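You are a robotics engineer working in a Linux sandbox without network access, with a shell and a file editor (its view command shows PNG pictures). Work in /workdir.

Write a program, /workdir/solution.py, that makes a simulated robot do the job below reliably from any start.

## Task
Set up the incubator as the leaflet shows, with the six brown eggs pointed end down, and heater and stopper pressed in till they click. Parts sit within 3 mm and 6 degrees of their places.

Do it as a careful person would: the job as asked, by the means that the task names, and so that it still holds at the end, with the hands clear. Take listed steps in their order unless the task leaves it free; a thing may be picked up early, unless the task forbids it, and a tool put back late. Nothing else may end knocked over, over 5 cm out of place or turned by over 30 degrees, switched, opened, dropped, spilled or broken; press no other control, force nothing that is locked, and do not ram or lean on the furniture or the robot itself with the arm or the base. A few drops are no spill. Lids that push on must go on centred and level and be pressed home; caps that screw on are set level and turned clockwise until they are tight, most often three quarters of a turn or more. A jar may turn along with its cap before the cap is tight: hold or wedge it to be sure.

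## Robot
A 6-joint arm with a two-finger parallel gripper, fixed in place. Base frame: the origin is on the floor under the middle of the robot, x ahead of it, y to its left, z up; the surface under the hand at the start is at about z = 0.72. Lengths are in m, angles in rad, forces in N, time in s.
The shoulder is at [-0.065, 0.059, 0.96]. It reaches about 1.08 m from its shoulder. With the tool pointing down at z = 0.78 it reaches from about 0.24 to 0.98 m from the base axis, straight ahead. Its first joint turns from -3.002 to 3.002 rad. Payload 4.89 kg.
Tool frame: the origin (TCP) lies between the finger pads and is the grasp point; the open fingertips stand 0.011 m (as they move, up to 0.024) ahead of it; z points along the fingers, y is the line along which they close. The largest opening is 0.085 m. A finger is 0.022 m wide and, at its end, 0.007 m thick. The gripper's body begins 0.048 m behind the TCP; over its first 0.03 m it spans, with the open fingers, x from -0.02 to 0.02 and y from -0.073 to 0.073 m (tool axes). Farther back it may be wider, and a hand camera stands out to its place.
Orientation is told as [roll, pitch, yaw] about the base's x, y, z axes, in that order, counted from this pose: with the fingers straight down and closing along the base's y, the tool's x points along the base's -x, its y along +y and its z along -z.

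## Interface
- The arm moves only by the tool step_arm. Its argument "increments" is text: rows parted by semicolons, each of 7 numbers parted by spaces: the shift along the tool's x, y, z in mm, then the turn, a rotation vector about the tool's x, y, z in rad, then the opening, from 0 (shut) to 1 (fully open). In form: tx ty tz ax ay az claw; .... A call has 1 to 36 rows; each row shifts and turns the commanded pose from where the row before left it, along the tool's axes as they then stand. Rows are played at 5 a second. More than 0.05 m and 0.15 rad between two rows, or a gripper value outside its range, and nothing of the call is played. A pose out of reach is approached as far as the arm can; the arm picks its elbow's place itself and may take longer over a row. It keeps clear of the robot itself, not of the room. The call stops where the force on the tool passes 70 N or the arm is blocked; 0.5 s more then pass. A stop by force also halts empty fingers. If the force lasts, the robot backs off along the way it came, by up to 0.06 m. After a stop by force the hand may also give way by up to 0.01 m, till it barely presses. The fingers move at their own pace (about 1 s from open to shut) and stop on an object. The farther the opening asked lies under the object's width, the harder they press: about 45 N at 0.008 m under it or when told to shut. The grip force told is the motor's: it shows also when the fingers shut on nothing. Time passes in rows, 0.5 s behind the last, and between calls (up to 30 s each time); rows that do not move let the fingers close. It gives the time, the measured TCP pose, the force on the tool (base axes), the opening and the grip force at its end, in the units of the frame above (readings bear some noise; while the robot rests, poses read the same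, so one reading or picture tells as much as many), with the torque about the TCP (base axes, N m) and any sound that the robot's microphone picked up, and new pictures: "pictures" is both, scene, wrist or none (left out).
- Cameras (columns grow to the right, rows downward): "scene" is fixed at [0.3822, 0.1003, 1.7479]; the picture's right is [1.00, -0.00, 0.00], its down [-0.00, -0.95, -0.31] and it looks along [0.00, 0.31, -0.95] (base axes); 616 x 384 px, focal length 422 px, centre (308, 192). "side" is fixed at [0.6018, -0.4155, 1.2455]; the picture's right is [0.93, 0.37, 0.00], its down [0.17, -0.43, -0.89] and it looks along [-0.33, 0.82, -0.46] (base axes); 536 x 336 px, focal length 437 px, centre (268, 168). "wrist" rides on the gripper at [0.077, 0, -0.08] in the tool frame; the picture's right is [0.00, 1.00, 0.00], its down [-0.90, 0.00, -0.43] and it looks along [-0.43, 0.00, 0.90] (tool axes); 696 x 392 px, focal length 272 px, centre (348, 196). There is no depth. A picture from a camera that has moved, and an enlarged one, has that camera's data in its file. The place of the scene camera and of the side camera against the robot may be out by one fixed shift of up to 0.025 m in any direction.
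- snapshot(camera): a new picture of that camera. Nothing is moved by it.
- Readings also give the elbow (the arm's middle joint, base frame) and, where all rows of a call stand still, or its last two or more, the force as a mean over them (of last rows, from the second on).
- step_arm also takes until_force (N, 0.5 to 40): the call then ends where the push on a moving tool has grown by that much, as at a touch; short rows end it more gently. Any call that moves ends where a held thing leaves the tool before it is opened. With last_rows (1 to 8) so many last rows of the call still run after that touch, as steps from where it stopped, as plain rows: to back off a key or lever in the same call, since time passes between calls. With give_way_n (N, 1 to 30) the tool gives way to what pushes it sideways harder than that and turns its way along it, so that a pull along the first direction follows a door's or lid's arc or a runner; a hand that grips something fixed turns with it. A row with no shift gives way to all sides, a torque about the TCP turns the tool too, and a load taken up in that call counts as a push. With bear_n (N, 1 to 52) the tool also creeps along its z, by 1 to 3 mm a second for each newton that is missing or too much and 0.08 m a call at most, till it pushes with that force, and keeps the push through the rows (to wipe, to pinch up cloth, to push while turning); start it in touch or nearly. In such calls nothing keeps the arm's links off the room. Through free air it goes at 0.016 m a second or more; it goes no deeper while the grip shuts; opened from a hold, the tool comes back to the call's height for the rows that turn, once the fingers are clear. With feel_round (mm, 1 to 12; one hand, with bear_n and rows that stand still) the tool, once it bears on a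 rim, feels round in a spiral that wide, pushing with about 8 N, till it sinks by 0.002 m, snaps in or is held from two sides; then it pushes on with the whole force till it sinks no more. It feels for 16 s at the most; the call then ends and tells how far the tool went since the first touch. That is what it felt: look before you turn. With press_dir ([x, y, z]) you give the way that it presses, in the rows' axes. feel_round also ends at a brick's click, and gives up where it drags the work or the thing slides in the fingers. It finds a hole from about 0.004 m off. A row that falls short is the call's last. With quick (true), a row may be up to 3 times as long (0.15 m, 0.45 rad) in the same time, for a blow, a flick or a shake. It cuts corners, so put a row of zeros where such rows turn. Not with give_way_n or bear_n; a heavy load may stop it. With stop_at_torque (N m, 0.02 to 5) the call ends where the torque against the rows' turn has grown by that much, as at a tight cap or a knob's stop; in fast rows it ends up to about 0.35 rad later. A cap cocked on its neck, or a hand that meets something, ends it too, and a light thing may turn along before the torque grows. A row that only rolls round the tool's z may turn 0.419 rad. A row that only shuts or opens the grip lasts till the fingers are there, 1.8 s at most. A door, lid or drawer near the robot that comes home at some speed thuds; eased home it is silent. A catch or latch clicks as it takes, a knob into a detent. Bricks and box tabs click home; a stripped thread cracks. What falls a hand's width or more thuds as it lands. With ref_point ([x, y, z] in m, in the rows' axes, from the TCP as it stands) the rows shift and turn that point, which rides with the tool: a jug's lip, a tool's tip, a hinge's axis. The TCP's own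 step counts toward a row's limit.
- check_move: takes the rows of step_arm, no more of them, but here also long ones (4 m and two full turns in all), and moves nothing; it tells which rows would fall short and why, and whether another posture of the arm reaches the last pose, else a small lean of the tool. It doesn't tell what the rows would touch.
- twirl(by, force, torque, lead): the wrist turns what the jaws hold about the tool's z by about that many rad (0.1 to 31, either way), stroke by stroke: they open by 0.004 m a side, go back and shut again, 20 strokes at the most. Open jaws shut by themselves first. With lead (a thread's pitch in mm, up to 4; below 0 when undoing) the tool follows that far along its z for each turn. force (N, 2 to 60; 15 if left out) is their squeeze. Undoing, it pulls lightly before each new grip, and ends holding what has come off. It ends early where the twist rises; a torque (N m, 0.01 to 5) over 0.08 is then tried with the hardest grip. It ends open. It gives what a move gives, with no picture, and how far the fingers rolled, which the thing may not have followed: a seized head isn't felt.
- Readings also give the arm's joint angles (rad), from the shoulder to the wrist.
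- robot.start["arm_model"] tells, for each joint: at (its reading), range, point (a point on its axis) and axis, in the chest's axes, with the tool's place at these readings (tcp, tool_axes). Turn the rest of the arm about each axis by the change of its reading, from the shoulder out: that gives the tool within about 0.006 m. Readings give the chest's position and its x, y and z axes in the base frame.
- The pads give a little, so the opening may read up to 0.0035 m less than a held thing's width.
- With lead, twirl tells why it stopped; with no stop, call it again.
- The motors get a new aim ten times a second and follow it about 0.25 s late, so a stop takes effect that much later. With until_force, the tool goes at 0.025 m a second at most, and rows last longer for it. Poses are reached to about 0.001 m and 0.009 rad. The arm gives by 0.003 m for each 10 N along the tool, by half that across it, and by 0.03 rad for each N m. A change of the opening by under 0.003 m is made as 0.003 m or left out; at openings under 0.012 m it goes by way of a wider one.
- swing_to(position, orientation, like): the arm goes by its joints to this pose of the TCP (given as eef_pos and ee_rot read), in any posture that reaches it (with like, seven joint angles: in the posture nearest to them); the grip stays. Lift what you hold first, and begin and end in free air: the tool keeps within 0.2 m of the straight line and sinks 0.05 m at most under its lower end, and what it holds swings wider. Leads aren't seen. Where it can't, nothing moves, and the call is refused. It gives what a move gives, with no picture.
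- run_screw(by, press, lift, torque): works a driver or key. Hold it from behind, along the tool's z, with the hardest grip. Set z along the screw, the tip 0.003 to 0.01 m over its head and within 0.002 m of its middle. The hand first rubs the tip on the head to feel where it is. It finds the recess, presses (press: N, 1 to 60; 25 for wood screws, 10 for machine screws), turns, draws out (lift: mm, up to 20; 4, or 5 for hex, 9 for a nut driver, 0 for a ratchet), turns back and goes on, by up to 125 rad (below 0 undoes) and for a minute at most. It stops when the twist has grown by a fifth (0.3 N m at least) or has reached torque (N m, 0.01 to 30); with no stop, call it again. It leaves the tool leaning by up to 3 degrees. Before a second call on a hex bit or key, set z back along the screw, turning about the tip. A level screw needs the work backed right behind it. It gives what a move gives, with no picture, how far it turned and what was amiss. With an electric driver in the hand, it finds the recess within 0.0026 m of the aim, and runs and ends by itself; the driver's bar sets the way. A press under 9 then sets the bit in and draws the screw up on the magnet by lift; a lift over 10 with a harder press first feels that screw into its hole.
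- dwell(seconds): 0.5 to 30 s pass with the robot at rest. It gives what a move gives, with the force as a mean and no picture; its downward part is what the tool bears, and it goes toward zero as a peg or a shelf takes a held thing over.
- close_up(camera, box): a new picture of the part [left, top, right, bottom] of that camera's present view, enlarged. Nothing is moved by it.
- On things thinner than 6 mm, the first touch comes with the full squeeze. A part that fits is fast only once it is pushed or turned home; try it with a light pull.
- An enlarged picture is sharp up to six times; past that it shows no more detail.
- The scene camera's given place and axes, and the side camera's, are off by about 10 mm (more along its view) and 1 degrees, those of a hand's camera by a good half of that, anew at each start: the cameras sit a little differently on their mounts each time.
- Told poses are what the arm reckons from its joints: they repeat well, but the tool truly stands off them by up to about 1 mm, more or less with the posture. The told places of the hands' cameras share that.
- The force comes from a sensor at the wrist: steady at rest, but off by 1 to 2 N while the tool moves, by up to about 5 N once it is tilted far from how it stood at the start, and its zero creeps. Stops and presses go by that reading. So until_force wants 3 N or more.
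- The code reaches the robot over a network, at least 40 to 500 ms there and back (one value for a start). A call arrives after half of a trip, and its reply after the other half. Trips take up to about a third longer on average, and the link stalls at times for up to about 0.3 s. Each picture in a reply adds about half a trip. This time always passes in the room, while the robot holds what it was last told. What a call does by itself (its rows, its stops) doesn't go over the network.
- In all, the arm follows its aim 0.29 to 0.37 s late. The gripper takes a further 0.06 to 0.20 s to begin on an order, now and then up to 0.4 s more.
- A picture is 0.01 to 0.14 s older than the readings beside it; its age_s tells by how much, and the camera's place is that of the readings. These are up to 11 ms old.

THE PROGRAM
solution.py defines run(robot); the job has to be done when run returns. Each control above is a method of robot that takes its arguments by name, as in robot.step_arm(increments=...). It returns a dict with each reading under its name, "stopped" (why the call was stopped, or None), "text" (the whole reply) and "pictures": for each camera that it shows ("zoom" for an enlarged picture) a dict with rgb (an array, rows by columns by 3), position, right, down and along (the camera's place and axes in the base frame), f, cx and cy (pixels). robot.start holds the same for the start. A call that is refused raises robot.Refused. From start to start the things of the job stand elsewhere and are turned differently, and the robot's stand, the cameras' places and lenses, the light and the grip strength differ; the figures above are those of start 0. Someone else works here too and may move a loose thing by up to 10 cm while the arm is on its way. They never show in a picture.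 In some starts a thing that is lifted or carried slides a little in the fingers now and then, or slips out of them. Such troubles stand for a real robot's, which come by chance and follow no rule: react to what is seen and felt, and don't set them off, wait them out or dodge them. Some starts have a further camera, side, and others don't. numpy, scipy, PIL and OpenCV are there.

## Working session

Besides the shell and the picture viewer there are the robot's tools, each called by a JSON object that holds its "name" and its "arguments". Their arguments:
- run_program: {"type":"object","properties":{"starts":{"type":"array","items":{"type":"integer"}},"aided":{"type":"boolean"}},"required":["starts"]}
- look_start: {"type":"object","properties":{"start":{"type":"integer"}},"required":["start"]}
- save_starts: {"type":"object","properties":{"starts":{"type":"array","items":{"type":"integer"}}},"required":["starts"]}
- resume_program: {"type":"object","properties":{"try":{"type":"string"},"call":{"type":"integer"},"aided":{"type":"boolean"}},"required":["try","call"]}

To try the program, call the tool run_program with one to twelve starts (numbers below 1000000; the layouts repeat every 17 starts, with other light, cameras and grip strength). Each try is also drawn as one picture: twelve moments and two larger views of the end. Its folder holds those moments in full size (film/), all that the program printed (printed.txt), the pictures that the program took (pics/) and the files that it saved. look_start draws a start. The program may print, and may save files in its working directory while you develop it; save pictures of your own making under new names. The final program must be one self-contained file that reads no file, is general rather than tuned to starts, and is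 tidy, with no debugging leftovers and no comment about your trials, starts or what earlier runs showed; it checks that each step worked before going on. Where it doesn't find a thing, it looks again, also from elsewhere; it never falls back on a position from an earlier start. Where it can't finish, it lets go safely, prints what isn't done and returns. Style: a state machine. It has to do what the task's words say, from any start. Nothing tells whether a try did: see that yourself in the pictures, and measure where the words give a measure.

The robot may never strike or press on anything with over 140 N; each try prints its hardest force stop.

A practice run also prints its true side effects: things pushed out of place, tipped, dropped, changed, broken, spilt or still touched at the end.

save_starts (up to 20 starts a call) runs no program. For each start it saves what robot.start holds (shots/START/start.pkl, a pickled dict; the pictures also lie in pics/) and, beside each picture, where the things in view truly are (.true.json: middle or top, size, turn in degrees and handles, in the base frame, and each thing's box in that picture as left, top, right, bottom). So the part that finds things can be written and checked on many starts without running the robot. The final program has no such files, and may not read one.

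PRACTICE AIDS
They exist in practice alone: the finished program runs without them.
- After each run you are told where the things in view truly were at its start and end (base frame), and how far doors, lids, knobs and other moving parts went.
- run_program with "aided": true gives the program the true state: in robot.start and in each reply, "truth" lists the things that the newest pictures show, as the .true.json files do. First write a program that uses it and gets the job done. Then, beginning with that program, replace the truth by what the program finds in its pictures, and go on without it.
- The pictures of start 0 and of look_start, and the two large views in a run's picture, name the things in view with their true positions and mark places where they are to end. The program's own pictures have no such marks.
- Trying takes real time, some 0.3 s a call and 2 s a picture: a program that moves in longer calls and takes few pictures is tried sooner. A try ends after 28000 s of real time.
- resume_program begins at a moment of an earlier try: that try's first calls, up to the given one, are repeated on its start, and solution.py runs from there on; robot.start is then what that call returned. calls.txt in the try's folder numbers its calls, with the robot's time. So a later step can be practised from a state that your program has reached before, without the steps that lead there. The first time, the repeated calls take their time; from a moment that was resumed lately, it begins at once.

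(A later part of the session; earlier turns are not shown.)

{"name": "run_program", "arguments": {"starts": [25,26,30,24], "aided": true}}

```text
start 25: the program ran to its end; ended at 718 s after 480 calls; force stops 0; side effects: none; picture: runs/028_start25/film.png
truly, at the start (base frame, m): incubator base middle [0.553, 0.471, 0.744], turned -45.0 degrees; blue water pot middle [0.39, 0.379, 0.73], turned 11.0 degrees; blue water pot middle [0.452, 0.33, 0.73], turned -59.0 degrees; stem thermometer middle [0.34, 0.437, 0.731], turned -77.0 degrees; brown egg middle [0.502, 0.268, 0.747], turned 127.0 degrees; brown egg middle [0.627, 0.646, 0.747], turned -57.0 degrees; clear dome middle [0.445, 0.707, 0.77], turned -41.0 degrees; brown egg middle [0.672, 0.291, 0.755], turned -45.0 degrees; brown egg middle [0.721, 0.17, 0.747], turned 138.0 degrees; white egg carrier middle [0.776, 0.405, 0.74], turned -47.0 degrees; brown egg middle [0.761, 0.211, 0.747], turned 47.0 degrees; black drive shaft middle [0.426, 0.515, 0.761], turned -45.0 degrees; brown egg middle [0.553, 0.206, 0.747], turned -26.0 degrees; yellow heater middle [0.241, 0.534, 0.736], turned 60.0 degrees; blue filler stopper middle [0.38, 0.477, 0.736], turned -45.0 degrees; oak stave middle [0.088, 0.815, 0.778], turned 45.0 degrees
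truly, at the end (base frame, m): incubator base middle [0.553, 0.472, 0.744], turned -45.0 degrees; blue water pot middle [0.601, 0.452, 0.742], turned -45.0 degrees; blue water pot middle [0.534, 0.519, 0.742], turned -45.0 degrees; stem thermometer middle [0.568, 0.486, 0.857], turned -45.0 degrees; brown egg middle [0.509, 0.47, 0.788], turned 142.0 degrees; brown egg middle [0.583, 0.544, 0.788], turned -118.0 degrees; clear dome middle [0.568, 0.486, 0.807], turned -58.0 degrees; brown egg middle [0.552, 0.427, 0.788], turned -74.0 degrees; brown egg middle [0.525, 0.528, 0.788], turned -148.0 degrees; white egg carrier middle [0.568, 0.486, 0.776], turned -45.0 degrees; brown egg middle [0.611, 0.443, 0.788], turned 96.0 degrees; black drive shaft middle [0.568, 0.485, 0.771], turned -45.0 degrees; brown egg middle [0.626, 0.501, 0.788], turned -5.0 degrees; yellow heater middle [0.568, 0.486, 0.863], turned 32.0 degrees; blue filler stopper middle [0.502, 0.378, 0.771], turned -50.0 degrees; incubator parts board middle [0.346, 0.556, 0.743], turned -45.0 degrees
the dome is not where it was
the incubator is set up
TRUTH [('base', 0), ('pot', 0), ('pot', 0), ('thermometer', 0), ('egg', 0), ('egg', 0), ('dome', 0), ('egg', 0), ('egg', 0), ('carrier', 0), ('egg', 0), ('shaft', 0), ('egg', 0), ('heater', 0), ('stopper', 0), ('board', 0)]

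start 26: the program ran to its end; ended at 721 s after 493 calls; force stops 0; side effects: none; picture: runs/028_start26/film.png
truly, at the start (base frame, m): incubator base middle [0.592, 0.448, 0.744], turned -45.0 degrees; blue water pot middle [0.431, 0.353, 0.73], turned 46.0 degrees; blue water pot middle [0.5, 0.309, 0.73], turned 34.0 degrees; stem thermometer middle [0.421, 0.462, 0.743], turned 37.0 degrees; brown egg middle [0.539, 0.225, 0.747], turned -166.0 degrees; brown egg middle [0.661, 0.302, 0.755], turned -45.0 degrees; clear dome middle [0.497, 0.655, 0.77], turned -46.0 degrees; brown egg middle [0.708, 0.255, 0.755], turned -45.0 degrees; brown egg middle [0.684, 0.087, 0.747], turned -54.0 degrees; white egg carrier middle [0.815, 0.358, 0.74], turned -45.0 degrees; brown egg middle [0.831, 0.189, 0.747], turned -127.0 degrees; black drive shaft middle [0.462, 0.48, 0.761], turned -45.0 degrees; brown egg middle [0.617, 0.151, 0.747], turned -88.0 degrees; yellow heater middle [0.264, 0.504, 0.736], turned -44.0 degrees; blue filler stopper middle [0.352, 0.453, 0.731], turned 132.0 degrees; wooden egg stand middle [0.684, 0.232, 0.732], turned -45.0 degrees
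truly, at the end (base frame, m): incubator base middle [0.591, 0.447, 0.744], turned -45.0 degrees; blue water pot middle [0.64, 0.428, 0.742], turned -45.0 degrees; blue water pot middle [0.57, 0.495, 0.742], turned -45.0 degrees; stem thermometer middle [0.605, 0.461, 0.857], turned -45.0 degrees; brown egg middle [0.664, 0.476, 0.788], turned -151.0 degrees; brown egg middle [0.621, 0.519, 0.788], turned -79.0 degrees; clear dome middle [0.605, 0.461, 0.807], turned -61.0 degrees; brown egg middle [0.591, 0.402, 0.788], turned -56.0 degrees; brown egg middle [0.563, 0.503, 0.788], turned -11.0 degrees; white egg carrier middle [0.606, 0.461, 0.776], turned -45.0 degrees; brown egg middle [0.548, 0.445, 0.788], turned -108.0 degrees; black drive shaft middle [0.606, 0.461, 0.771], turned -45.0 degrees; brown egg middle [0.648, 0.418, 0.788], turned -40.0 degrees; yellow heater middle [0.605, 0.461, 0.863], turned -69.0 degrees; blue filler stopper middle [0.541, 0.353, 0.771], turned -16.0 degrees; incubator parts board middle [0.382, 0.52, 0.743], turned -45.0 degrees
the incubator is set up
TRUTH [('base', 0), ('pot', 0), ('pot', 0), ('thermometer', 0), ('egg', 1), ('egg', 0), ('dome', 0), ('egg', 0), ('egg', 0), ('carrier', 0), ('egg', 0), ('shaft', 0), ('egg', 0), ('heater', 0), ('stopper', 0), ('board', 0)]

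start 30: the program ran to its end; ended at 679 s after 481 calls; force stops 0; side effects: none; picture: runs/028_start30/film.png
truly, at the start (base frame, m): incubator base middle [0.556, 0.483, 0.744], turned -45.0 degrees; blue water pot middle [0.416, 0.391, 0.73], turned 41.0 degrees; blue water pot middle [0.459, 0.33, 0.73], turned 40.0 degrees; stem thermometer middle [0.331, 0.44, 0.737], turned -163.0 degrees; brown egg middle [0.507, 0.27, 0.747], turned -17.0 degrees; brown egg middle [0.626, 0.337, 0.755], turned -45.0 degrees; clear dome middle [0.452, 0.695, 0.77], turned -50.0 degrees; brown egg middle [0.672, 0.291, 0.755], turned -45.0 degrees; brown egg middle [0.736, 0.169, 0.747], turned -74.0 degrees; white egg carrier middle [0.779, 0.388, 0.74], turned -50.0 degrees; brown egg middle [0.719, 0.244, 0.755], turned -45.0 degrees; black drive shaft middle [0.426, 0.516, 0.761], turned -45.0 degrees; brown egg middle [0.563, 0.225, 0.747], turned 5.0 degrees; yellow heater middle [0.317, 0.578, 0.742], turned 23.0 degrees; blue filler stopper middle [0.221, 0.564, 0.73], turned -1.0 degrees; wooden egg stand middle [0.649, 0.267, 0.732], turned -45.0 degrees
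truly, at the end (base frame, m): incubator base middle [0.556, 0.483, 0.744], turned -45.0 degrees; blue water pot middle [0.537, 0.532, 0.742], turned -45.0 degrees; blue water pot middle [0.605, 0.463, 0.742], turned -45.0 degrees; stem thermometer middle [0.57, 0.497, 0.857], turned -46.0 degrees; brown egg middle [0.587, 0.555, 0.788], turned 8.0 degrees; brown egg middle [0.629, 0.513, 0.788], turned 29.0 degrees; clear dome middle [0.57, 0.497, 0.807], turned -78.0 degrees; brown egg middle [0.512, 0.482, 0.788], turned 64.0 degrees; brown egg middle [0.554, 0.44, 0.788], turned -28.0 degrees; white egg carrier middle [0.57, 0.497, 0.776], turned -45.0 degrees; brown egg middle [0.528, 0.54, 0.788], turned -31.0 degrees; black drive shaft middle [0.57, 0.498, 0.771], turned -45.0 degrees; brown egg middle [0.612, 0.455, 0.788], turned -7.0 degrees; yellow heater middle [0.57, 0.497, 0.863], turned 36.0 degrees; blue filler stopper middle [0.506, 0.39, 0.771], turned -11.0 degrees; incubator parts board middle [0.346, 0.556, 0.743], turned -45.0 degrees
the incubator is set up
TRUTH [('base', 0), ('pot', 0), ('pot', 0), ('thermometer', 0), ('egg', 0), ('egg', 1), ('dome', 0), ('egg', 0), ('egg', 0), ('carrier', 0), ('egg', 0), ('shaft', 0), ('egg', 0), ('heater', 0), ('stopper', 0), ('board', 0)]

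start 24: the program ran to its end; ended at 650 s after 475 calls; force stops 0; side effects: none; picture: runs/028_start24/film.png
truly, at the start (base frame, m): incubator base middle [0.415, 0.483, 0.744], turned -45.0 degrees; blue water pot middle [0.268, 0.376, 0.73], turned 42.0 degrees; blue water pot middle [0.336, 0.34, 0.73], turned 48.0 degrees; stem thermometer middle [0.108, 0.499, 0.737], turned 123.0 degrees; brown egg middle [0.438, 0.291, 0.755], turned -45.0 degrees; brown egg middle [0.484, 0.337, 0.755], turned -45.0 degrees; clear dome middle [0.32, 0.722, 0.77], turned -53.0 degrees; brown egg middle [0.531, 0.291, 0.755], turned -45.0 degrees; brown egg middle [0.46, 0.169, 0.747], turned -159.0 degrees; white egg carrier middle [0.655, 0.382, 0.74], turned -25.0 degrees; brown egg middle [0.615, 0.183, 0.747], turned 33.0 degrees; black drive shaft middle [0.29, 0.53, 0.761], turned -46.0 degrees; brown egg middle [0.484, 0.244, 0.755], turned -45.0 degrees; yellow heater middle [0.2, 0.617, 0.742], turned -160.0 degrees; blue filler stopper middle [0.142, 0.546, 0.731], turned -109.0 degrees; wooden egg stand middle [0.508, 0.267, 0.732], turned -45.0 degrees
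truly, at the end (base frame, m): incubator base middle [0.415, 0.483, 0.744], turned -45.0 degrees; blue water pot middle [0.463, 0.463, 0.742], turned -45.0 degrees; blue water pot middle [0.395, 0.531, 0.742], turned 135.0 degrees; stem thermometer middle [0.429, 0.496, 0.857], turned -45.0 degrees; brown egg middle [0.386, 0.539, 0.788], turned -9.0 degrees; brown egg middle [0.487, 0.512, 0.788], turned 29.0 degrees; clear dome middle [0.429, 0.497, 0.807], turned -69.0 degrees; brown egg middle [0.371, 0.481, 0.788], turned 59.0 degrees; brown egg middle [0.414, 0.439, 0.788], turned -114.0 degrees; white egg carrier middle [0.429, 0.497, 0.776], turned 15.0 degrees; brown egg middle [0.444, 0.554, 0.788], turned 95.0 degrees; black drive shaft middle [0.429, 0.497, 0.771], turned -45.0 degrees; brown egg middle [0.471, 0.455, 0.788], turned -37.0 degrees; yellow heater middle [0.429, 0.497, 0.863], turned 169.0 degrees; blue filler stopper middle [0.364, 0.39, 0.771], turned 125.0 degrees; incubator parts board middle [0.211, 0.572, 0.743], turned -46.0 degrees
the water pot has slid 8 mm in the fingers
something has changed near the stopper
the incubator is set up
TRUTH [('base', 0), ('pot', 0), ('pot', 0), ('thermometer', 0), ('egg', 0), ('egg', 2), ('dome', 0), ('egg', 0), ('egg', 0), ('carrier', 0), ('egg', 0), ('shaft', 0), ('egg', 0), ('heater', 0), ('stopper', 0), ('board', 0)]
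```

View /workdir/runs/028_start25/film.png

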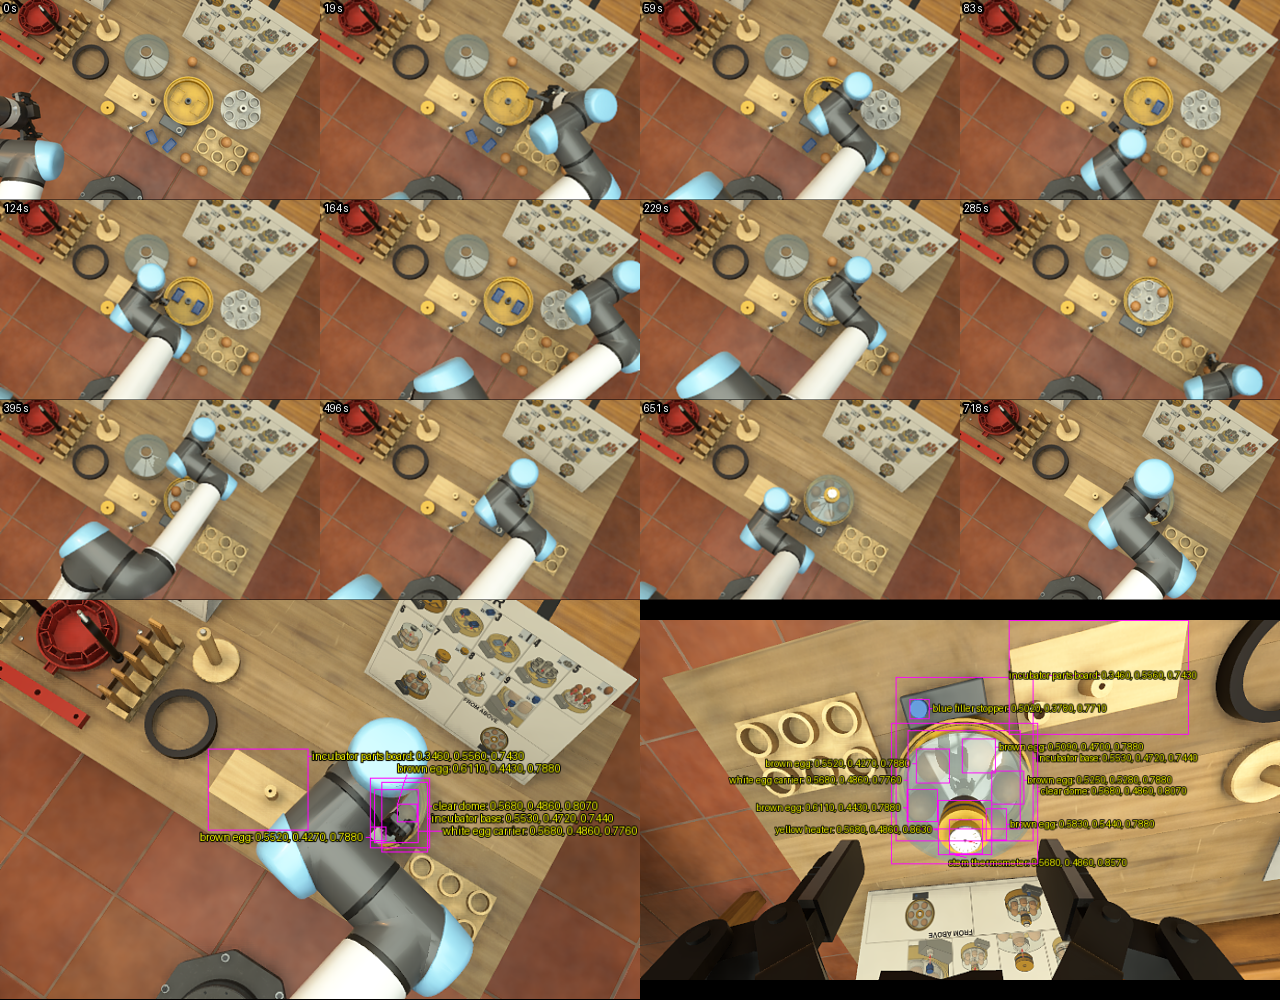

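```bash
cd /workdir; cp -r src old/src_028; grep -n -B8 -A6 "dome is not" runs/028_start25/log.txt | cut -c1-170; awk '/^REVIEW/{p=1} /^CHOOSE/{p=0} p' runs/028_start24/log.txt | grep -v "fit#.*egg sup" | cut -c1-150; grep -c feel_round runs/028*/log.txt; grep -h "   dial" runs/028*/log.txt | uniq | tr '\n' ' '
```

```text
225-   fit#144 egg sup 0.99 seen 0.69 at [523.98 527.7  788.45] moved [ 0.38  0.15 -0.29] tilt 0.8 turned [ -1.52 179.99   1.41]
226-   sits egg True [ 0.08 -0.24 -0.21] tilt 0.0 twist 0.0
227-CHOOSE call301 t433 egg w84.7/0 
228-INSPECT call301 t433 dome w84.7/0 
229-   fit#145 dome sup 0.95 seen 1.00 at [443.76 707.82 769.49] moved [0.1  0.63 0.23] tilt 0.0 turned [-0.    0.   -0.69]
230-GRASP call304 t441 dome w84.7/0 lean0 o66 g52.4/6.5
231-   fit#146 dome sup 0.54 seen 0.96 at [443.67 707.89 769.55] moved [-0.09  0.07  0.06] tilt 0.0 turned [-0.    0.   -0.17]
232-   fit#147 dome sup 0.13 seen 0.93 at [443.43 709.08 769.36] moved [-0.24  1.18 -0.19] tilt 0.0 turned [ 0.   -0.    0.74]
233:  >> the dome is not where it was
234-SURVEY call307 t445 dome w66.0/0 
235-CHOOSE call315 t458 dome w84.7/0 
236-INSPECT call315 t458 dome w84.7/0 
237-   fit#166 dome sup 0.95 seen 1.00 at [519.91 714.74 769.72] moved [0.05 0.35 0.33] tilt 0.0 turned [-0.    0.   -0.05]
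238-GRASP call318 t469 dome w84.7/0 lean0 o66 g52.4/6.5
239-   fit#167 dome sup 0.97 seen 0.96 at [519.88 714.89 769.71] moved [-0.03  0.15 -0.01] tilt 0.0 turned [ 0.   -0.    1.68]
REVIEW call276 t375 egg w84.8/0 
   fit#137 egg carrier sup 0.83 seen 0.30 at [428.95 496.93 776.85] moved [-0.37  0.18 -0.13] tilt 0.1 turned [-0.08  0.14  0.18]
   sits egg True [ 0.37  0.19 -0.65] tilt 0.0 twist 0.0
   sits egg True [ 0.19 -0.07 -0.55] tilt 0.0 twist 0.0
   sits egg True [ 0.73 -0.01 -0.5 ] tilt 0.0 twist 0.0
   sits egg True [ 0.18  0.05 -0.49] tilt 0.1 twist 0.0
   sits egg True [ 0.26 -0.22 -0.44] tilt 0.0 twist 0.0
   sits egg True [ 0.3   0.22 -0.58] tilt 0.0 twist 0.0
REVIEW call456 t634 stopper w85.3/0 
   fit#201 base sup 0.95 seen 0.19 at [415.27 482.91 743.94] moved [ 0.14 -0.22 -0.03] tilt 0.0 turned [-0.   -0.    0.73]
   fit#202 dome sup 0.93 seen 0.41 at [429.12 497.07 806.94] moved [-0.09 -0.21  0.07] tilt 0.0 turned [ 0.01 -0.   -0.58]
   sits dome True [ 0.03 -0.24 -0.02] tilt 0.0 twist 0.0
   fit#203 heater sup 0.98 seen 0.62 at [428.99 496.99 863.19] moved [-0.13 -0.12 -0.25] tilt 0.0 turned [ 0.   -0.    1.01]
   sits heater True [ 0.   -0.15 -0.05] tilt 0.0 twist 0.0
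   fit#204 thermometer sup 0.97 seen 0.27 at [429.22 496.51 857.05] moved [0.11 0.14 0.09] tilt 0.0 turned [ 0.   -0.    3.03]
   sits thermometer True [0.53 0.08 0.26] tilt 0.0 twist 0.0
   fit#205 stopper sup 0.95 seen 1.00 at [364.19 389.9  770.44] moved [-0.1  -0.21 -0.19] tilt 0.0 turned [ 0.   -0.   12.32]
   sits stopper True [-0.14  0.05 -0.02] tilt 0.0 twist 0.0
runs/028_start24/log.txt:0
runs/028_start25/log.txt:1
runs/028_start26/log.txt:2
runs/028_start30/log.txt:0
   dial 179.02334459808088    dial 0.023344598080882406    dial 58.77351854001904    dial 0.2735185400190403    dial -177.1733361929341    dial 0.32666380706587006    dial -165.9243424723822    dial -4.424342472382193    dial 1.0756575276178069 
```

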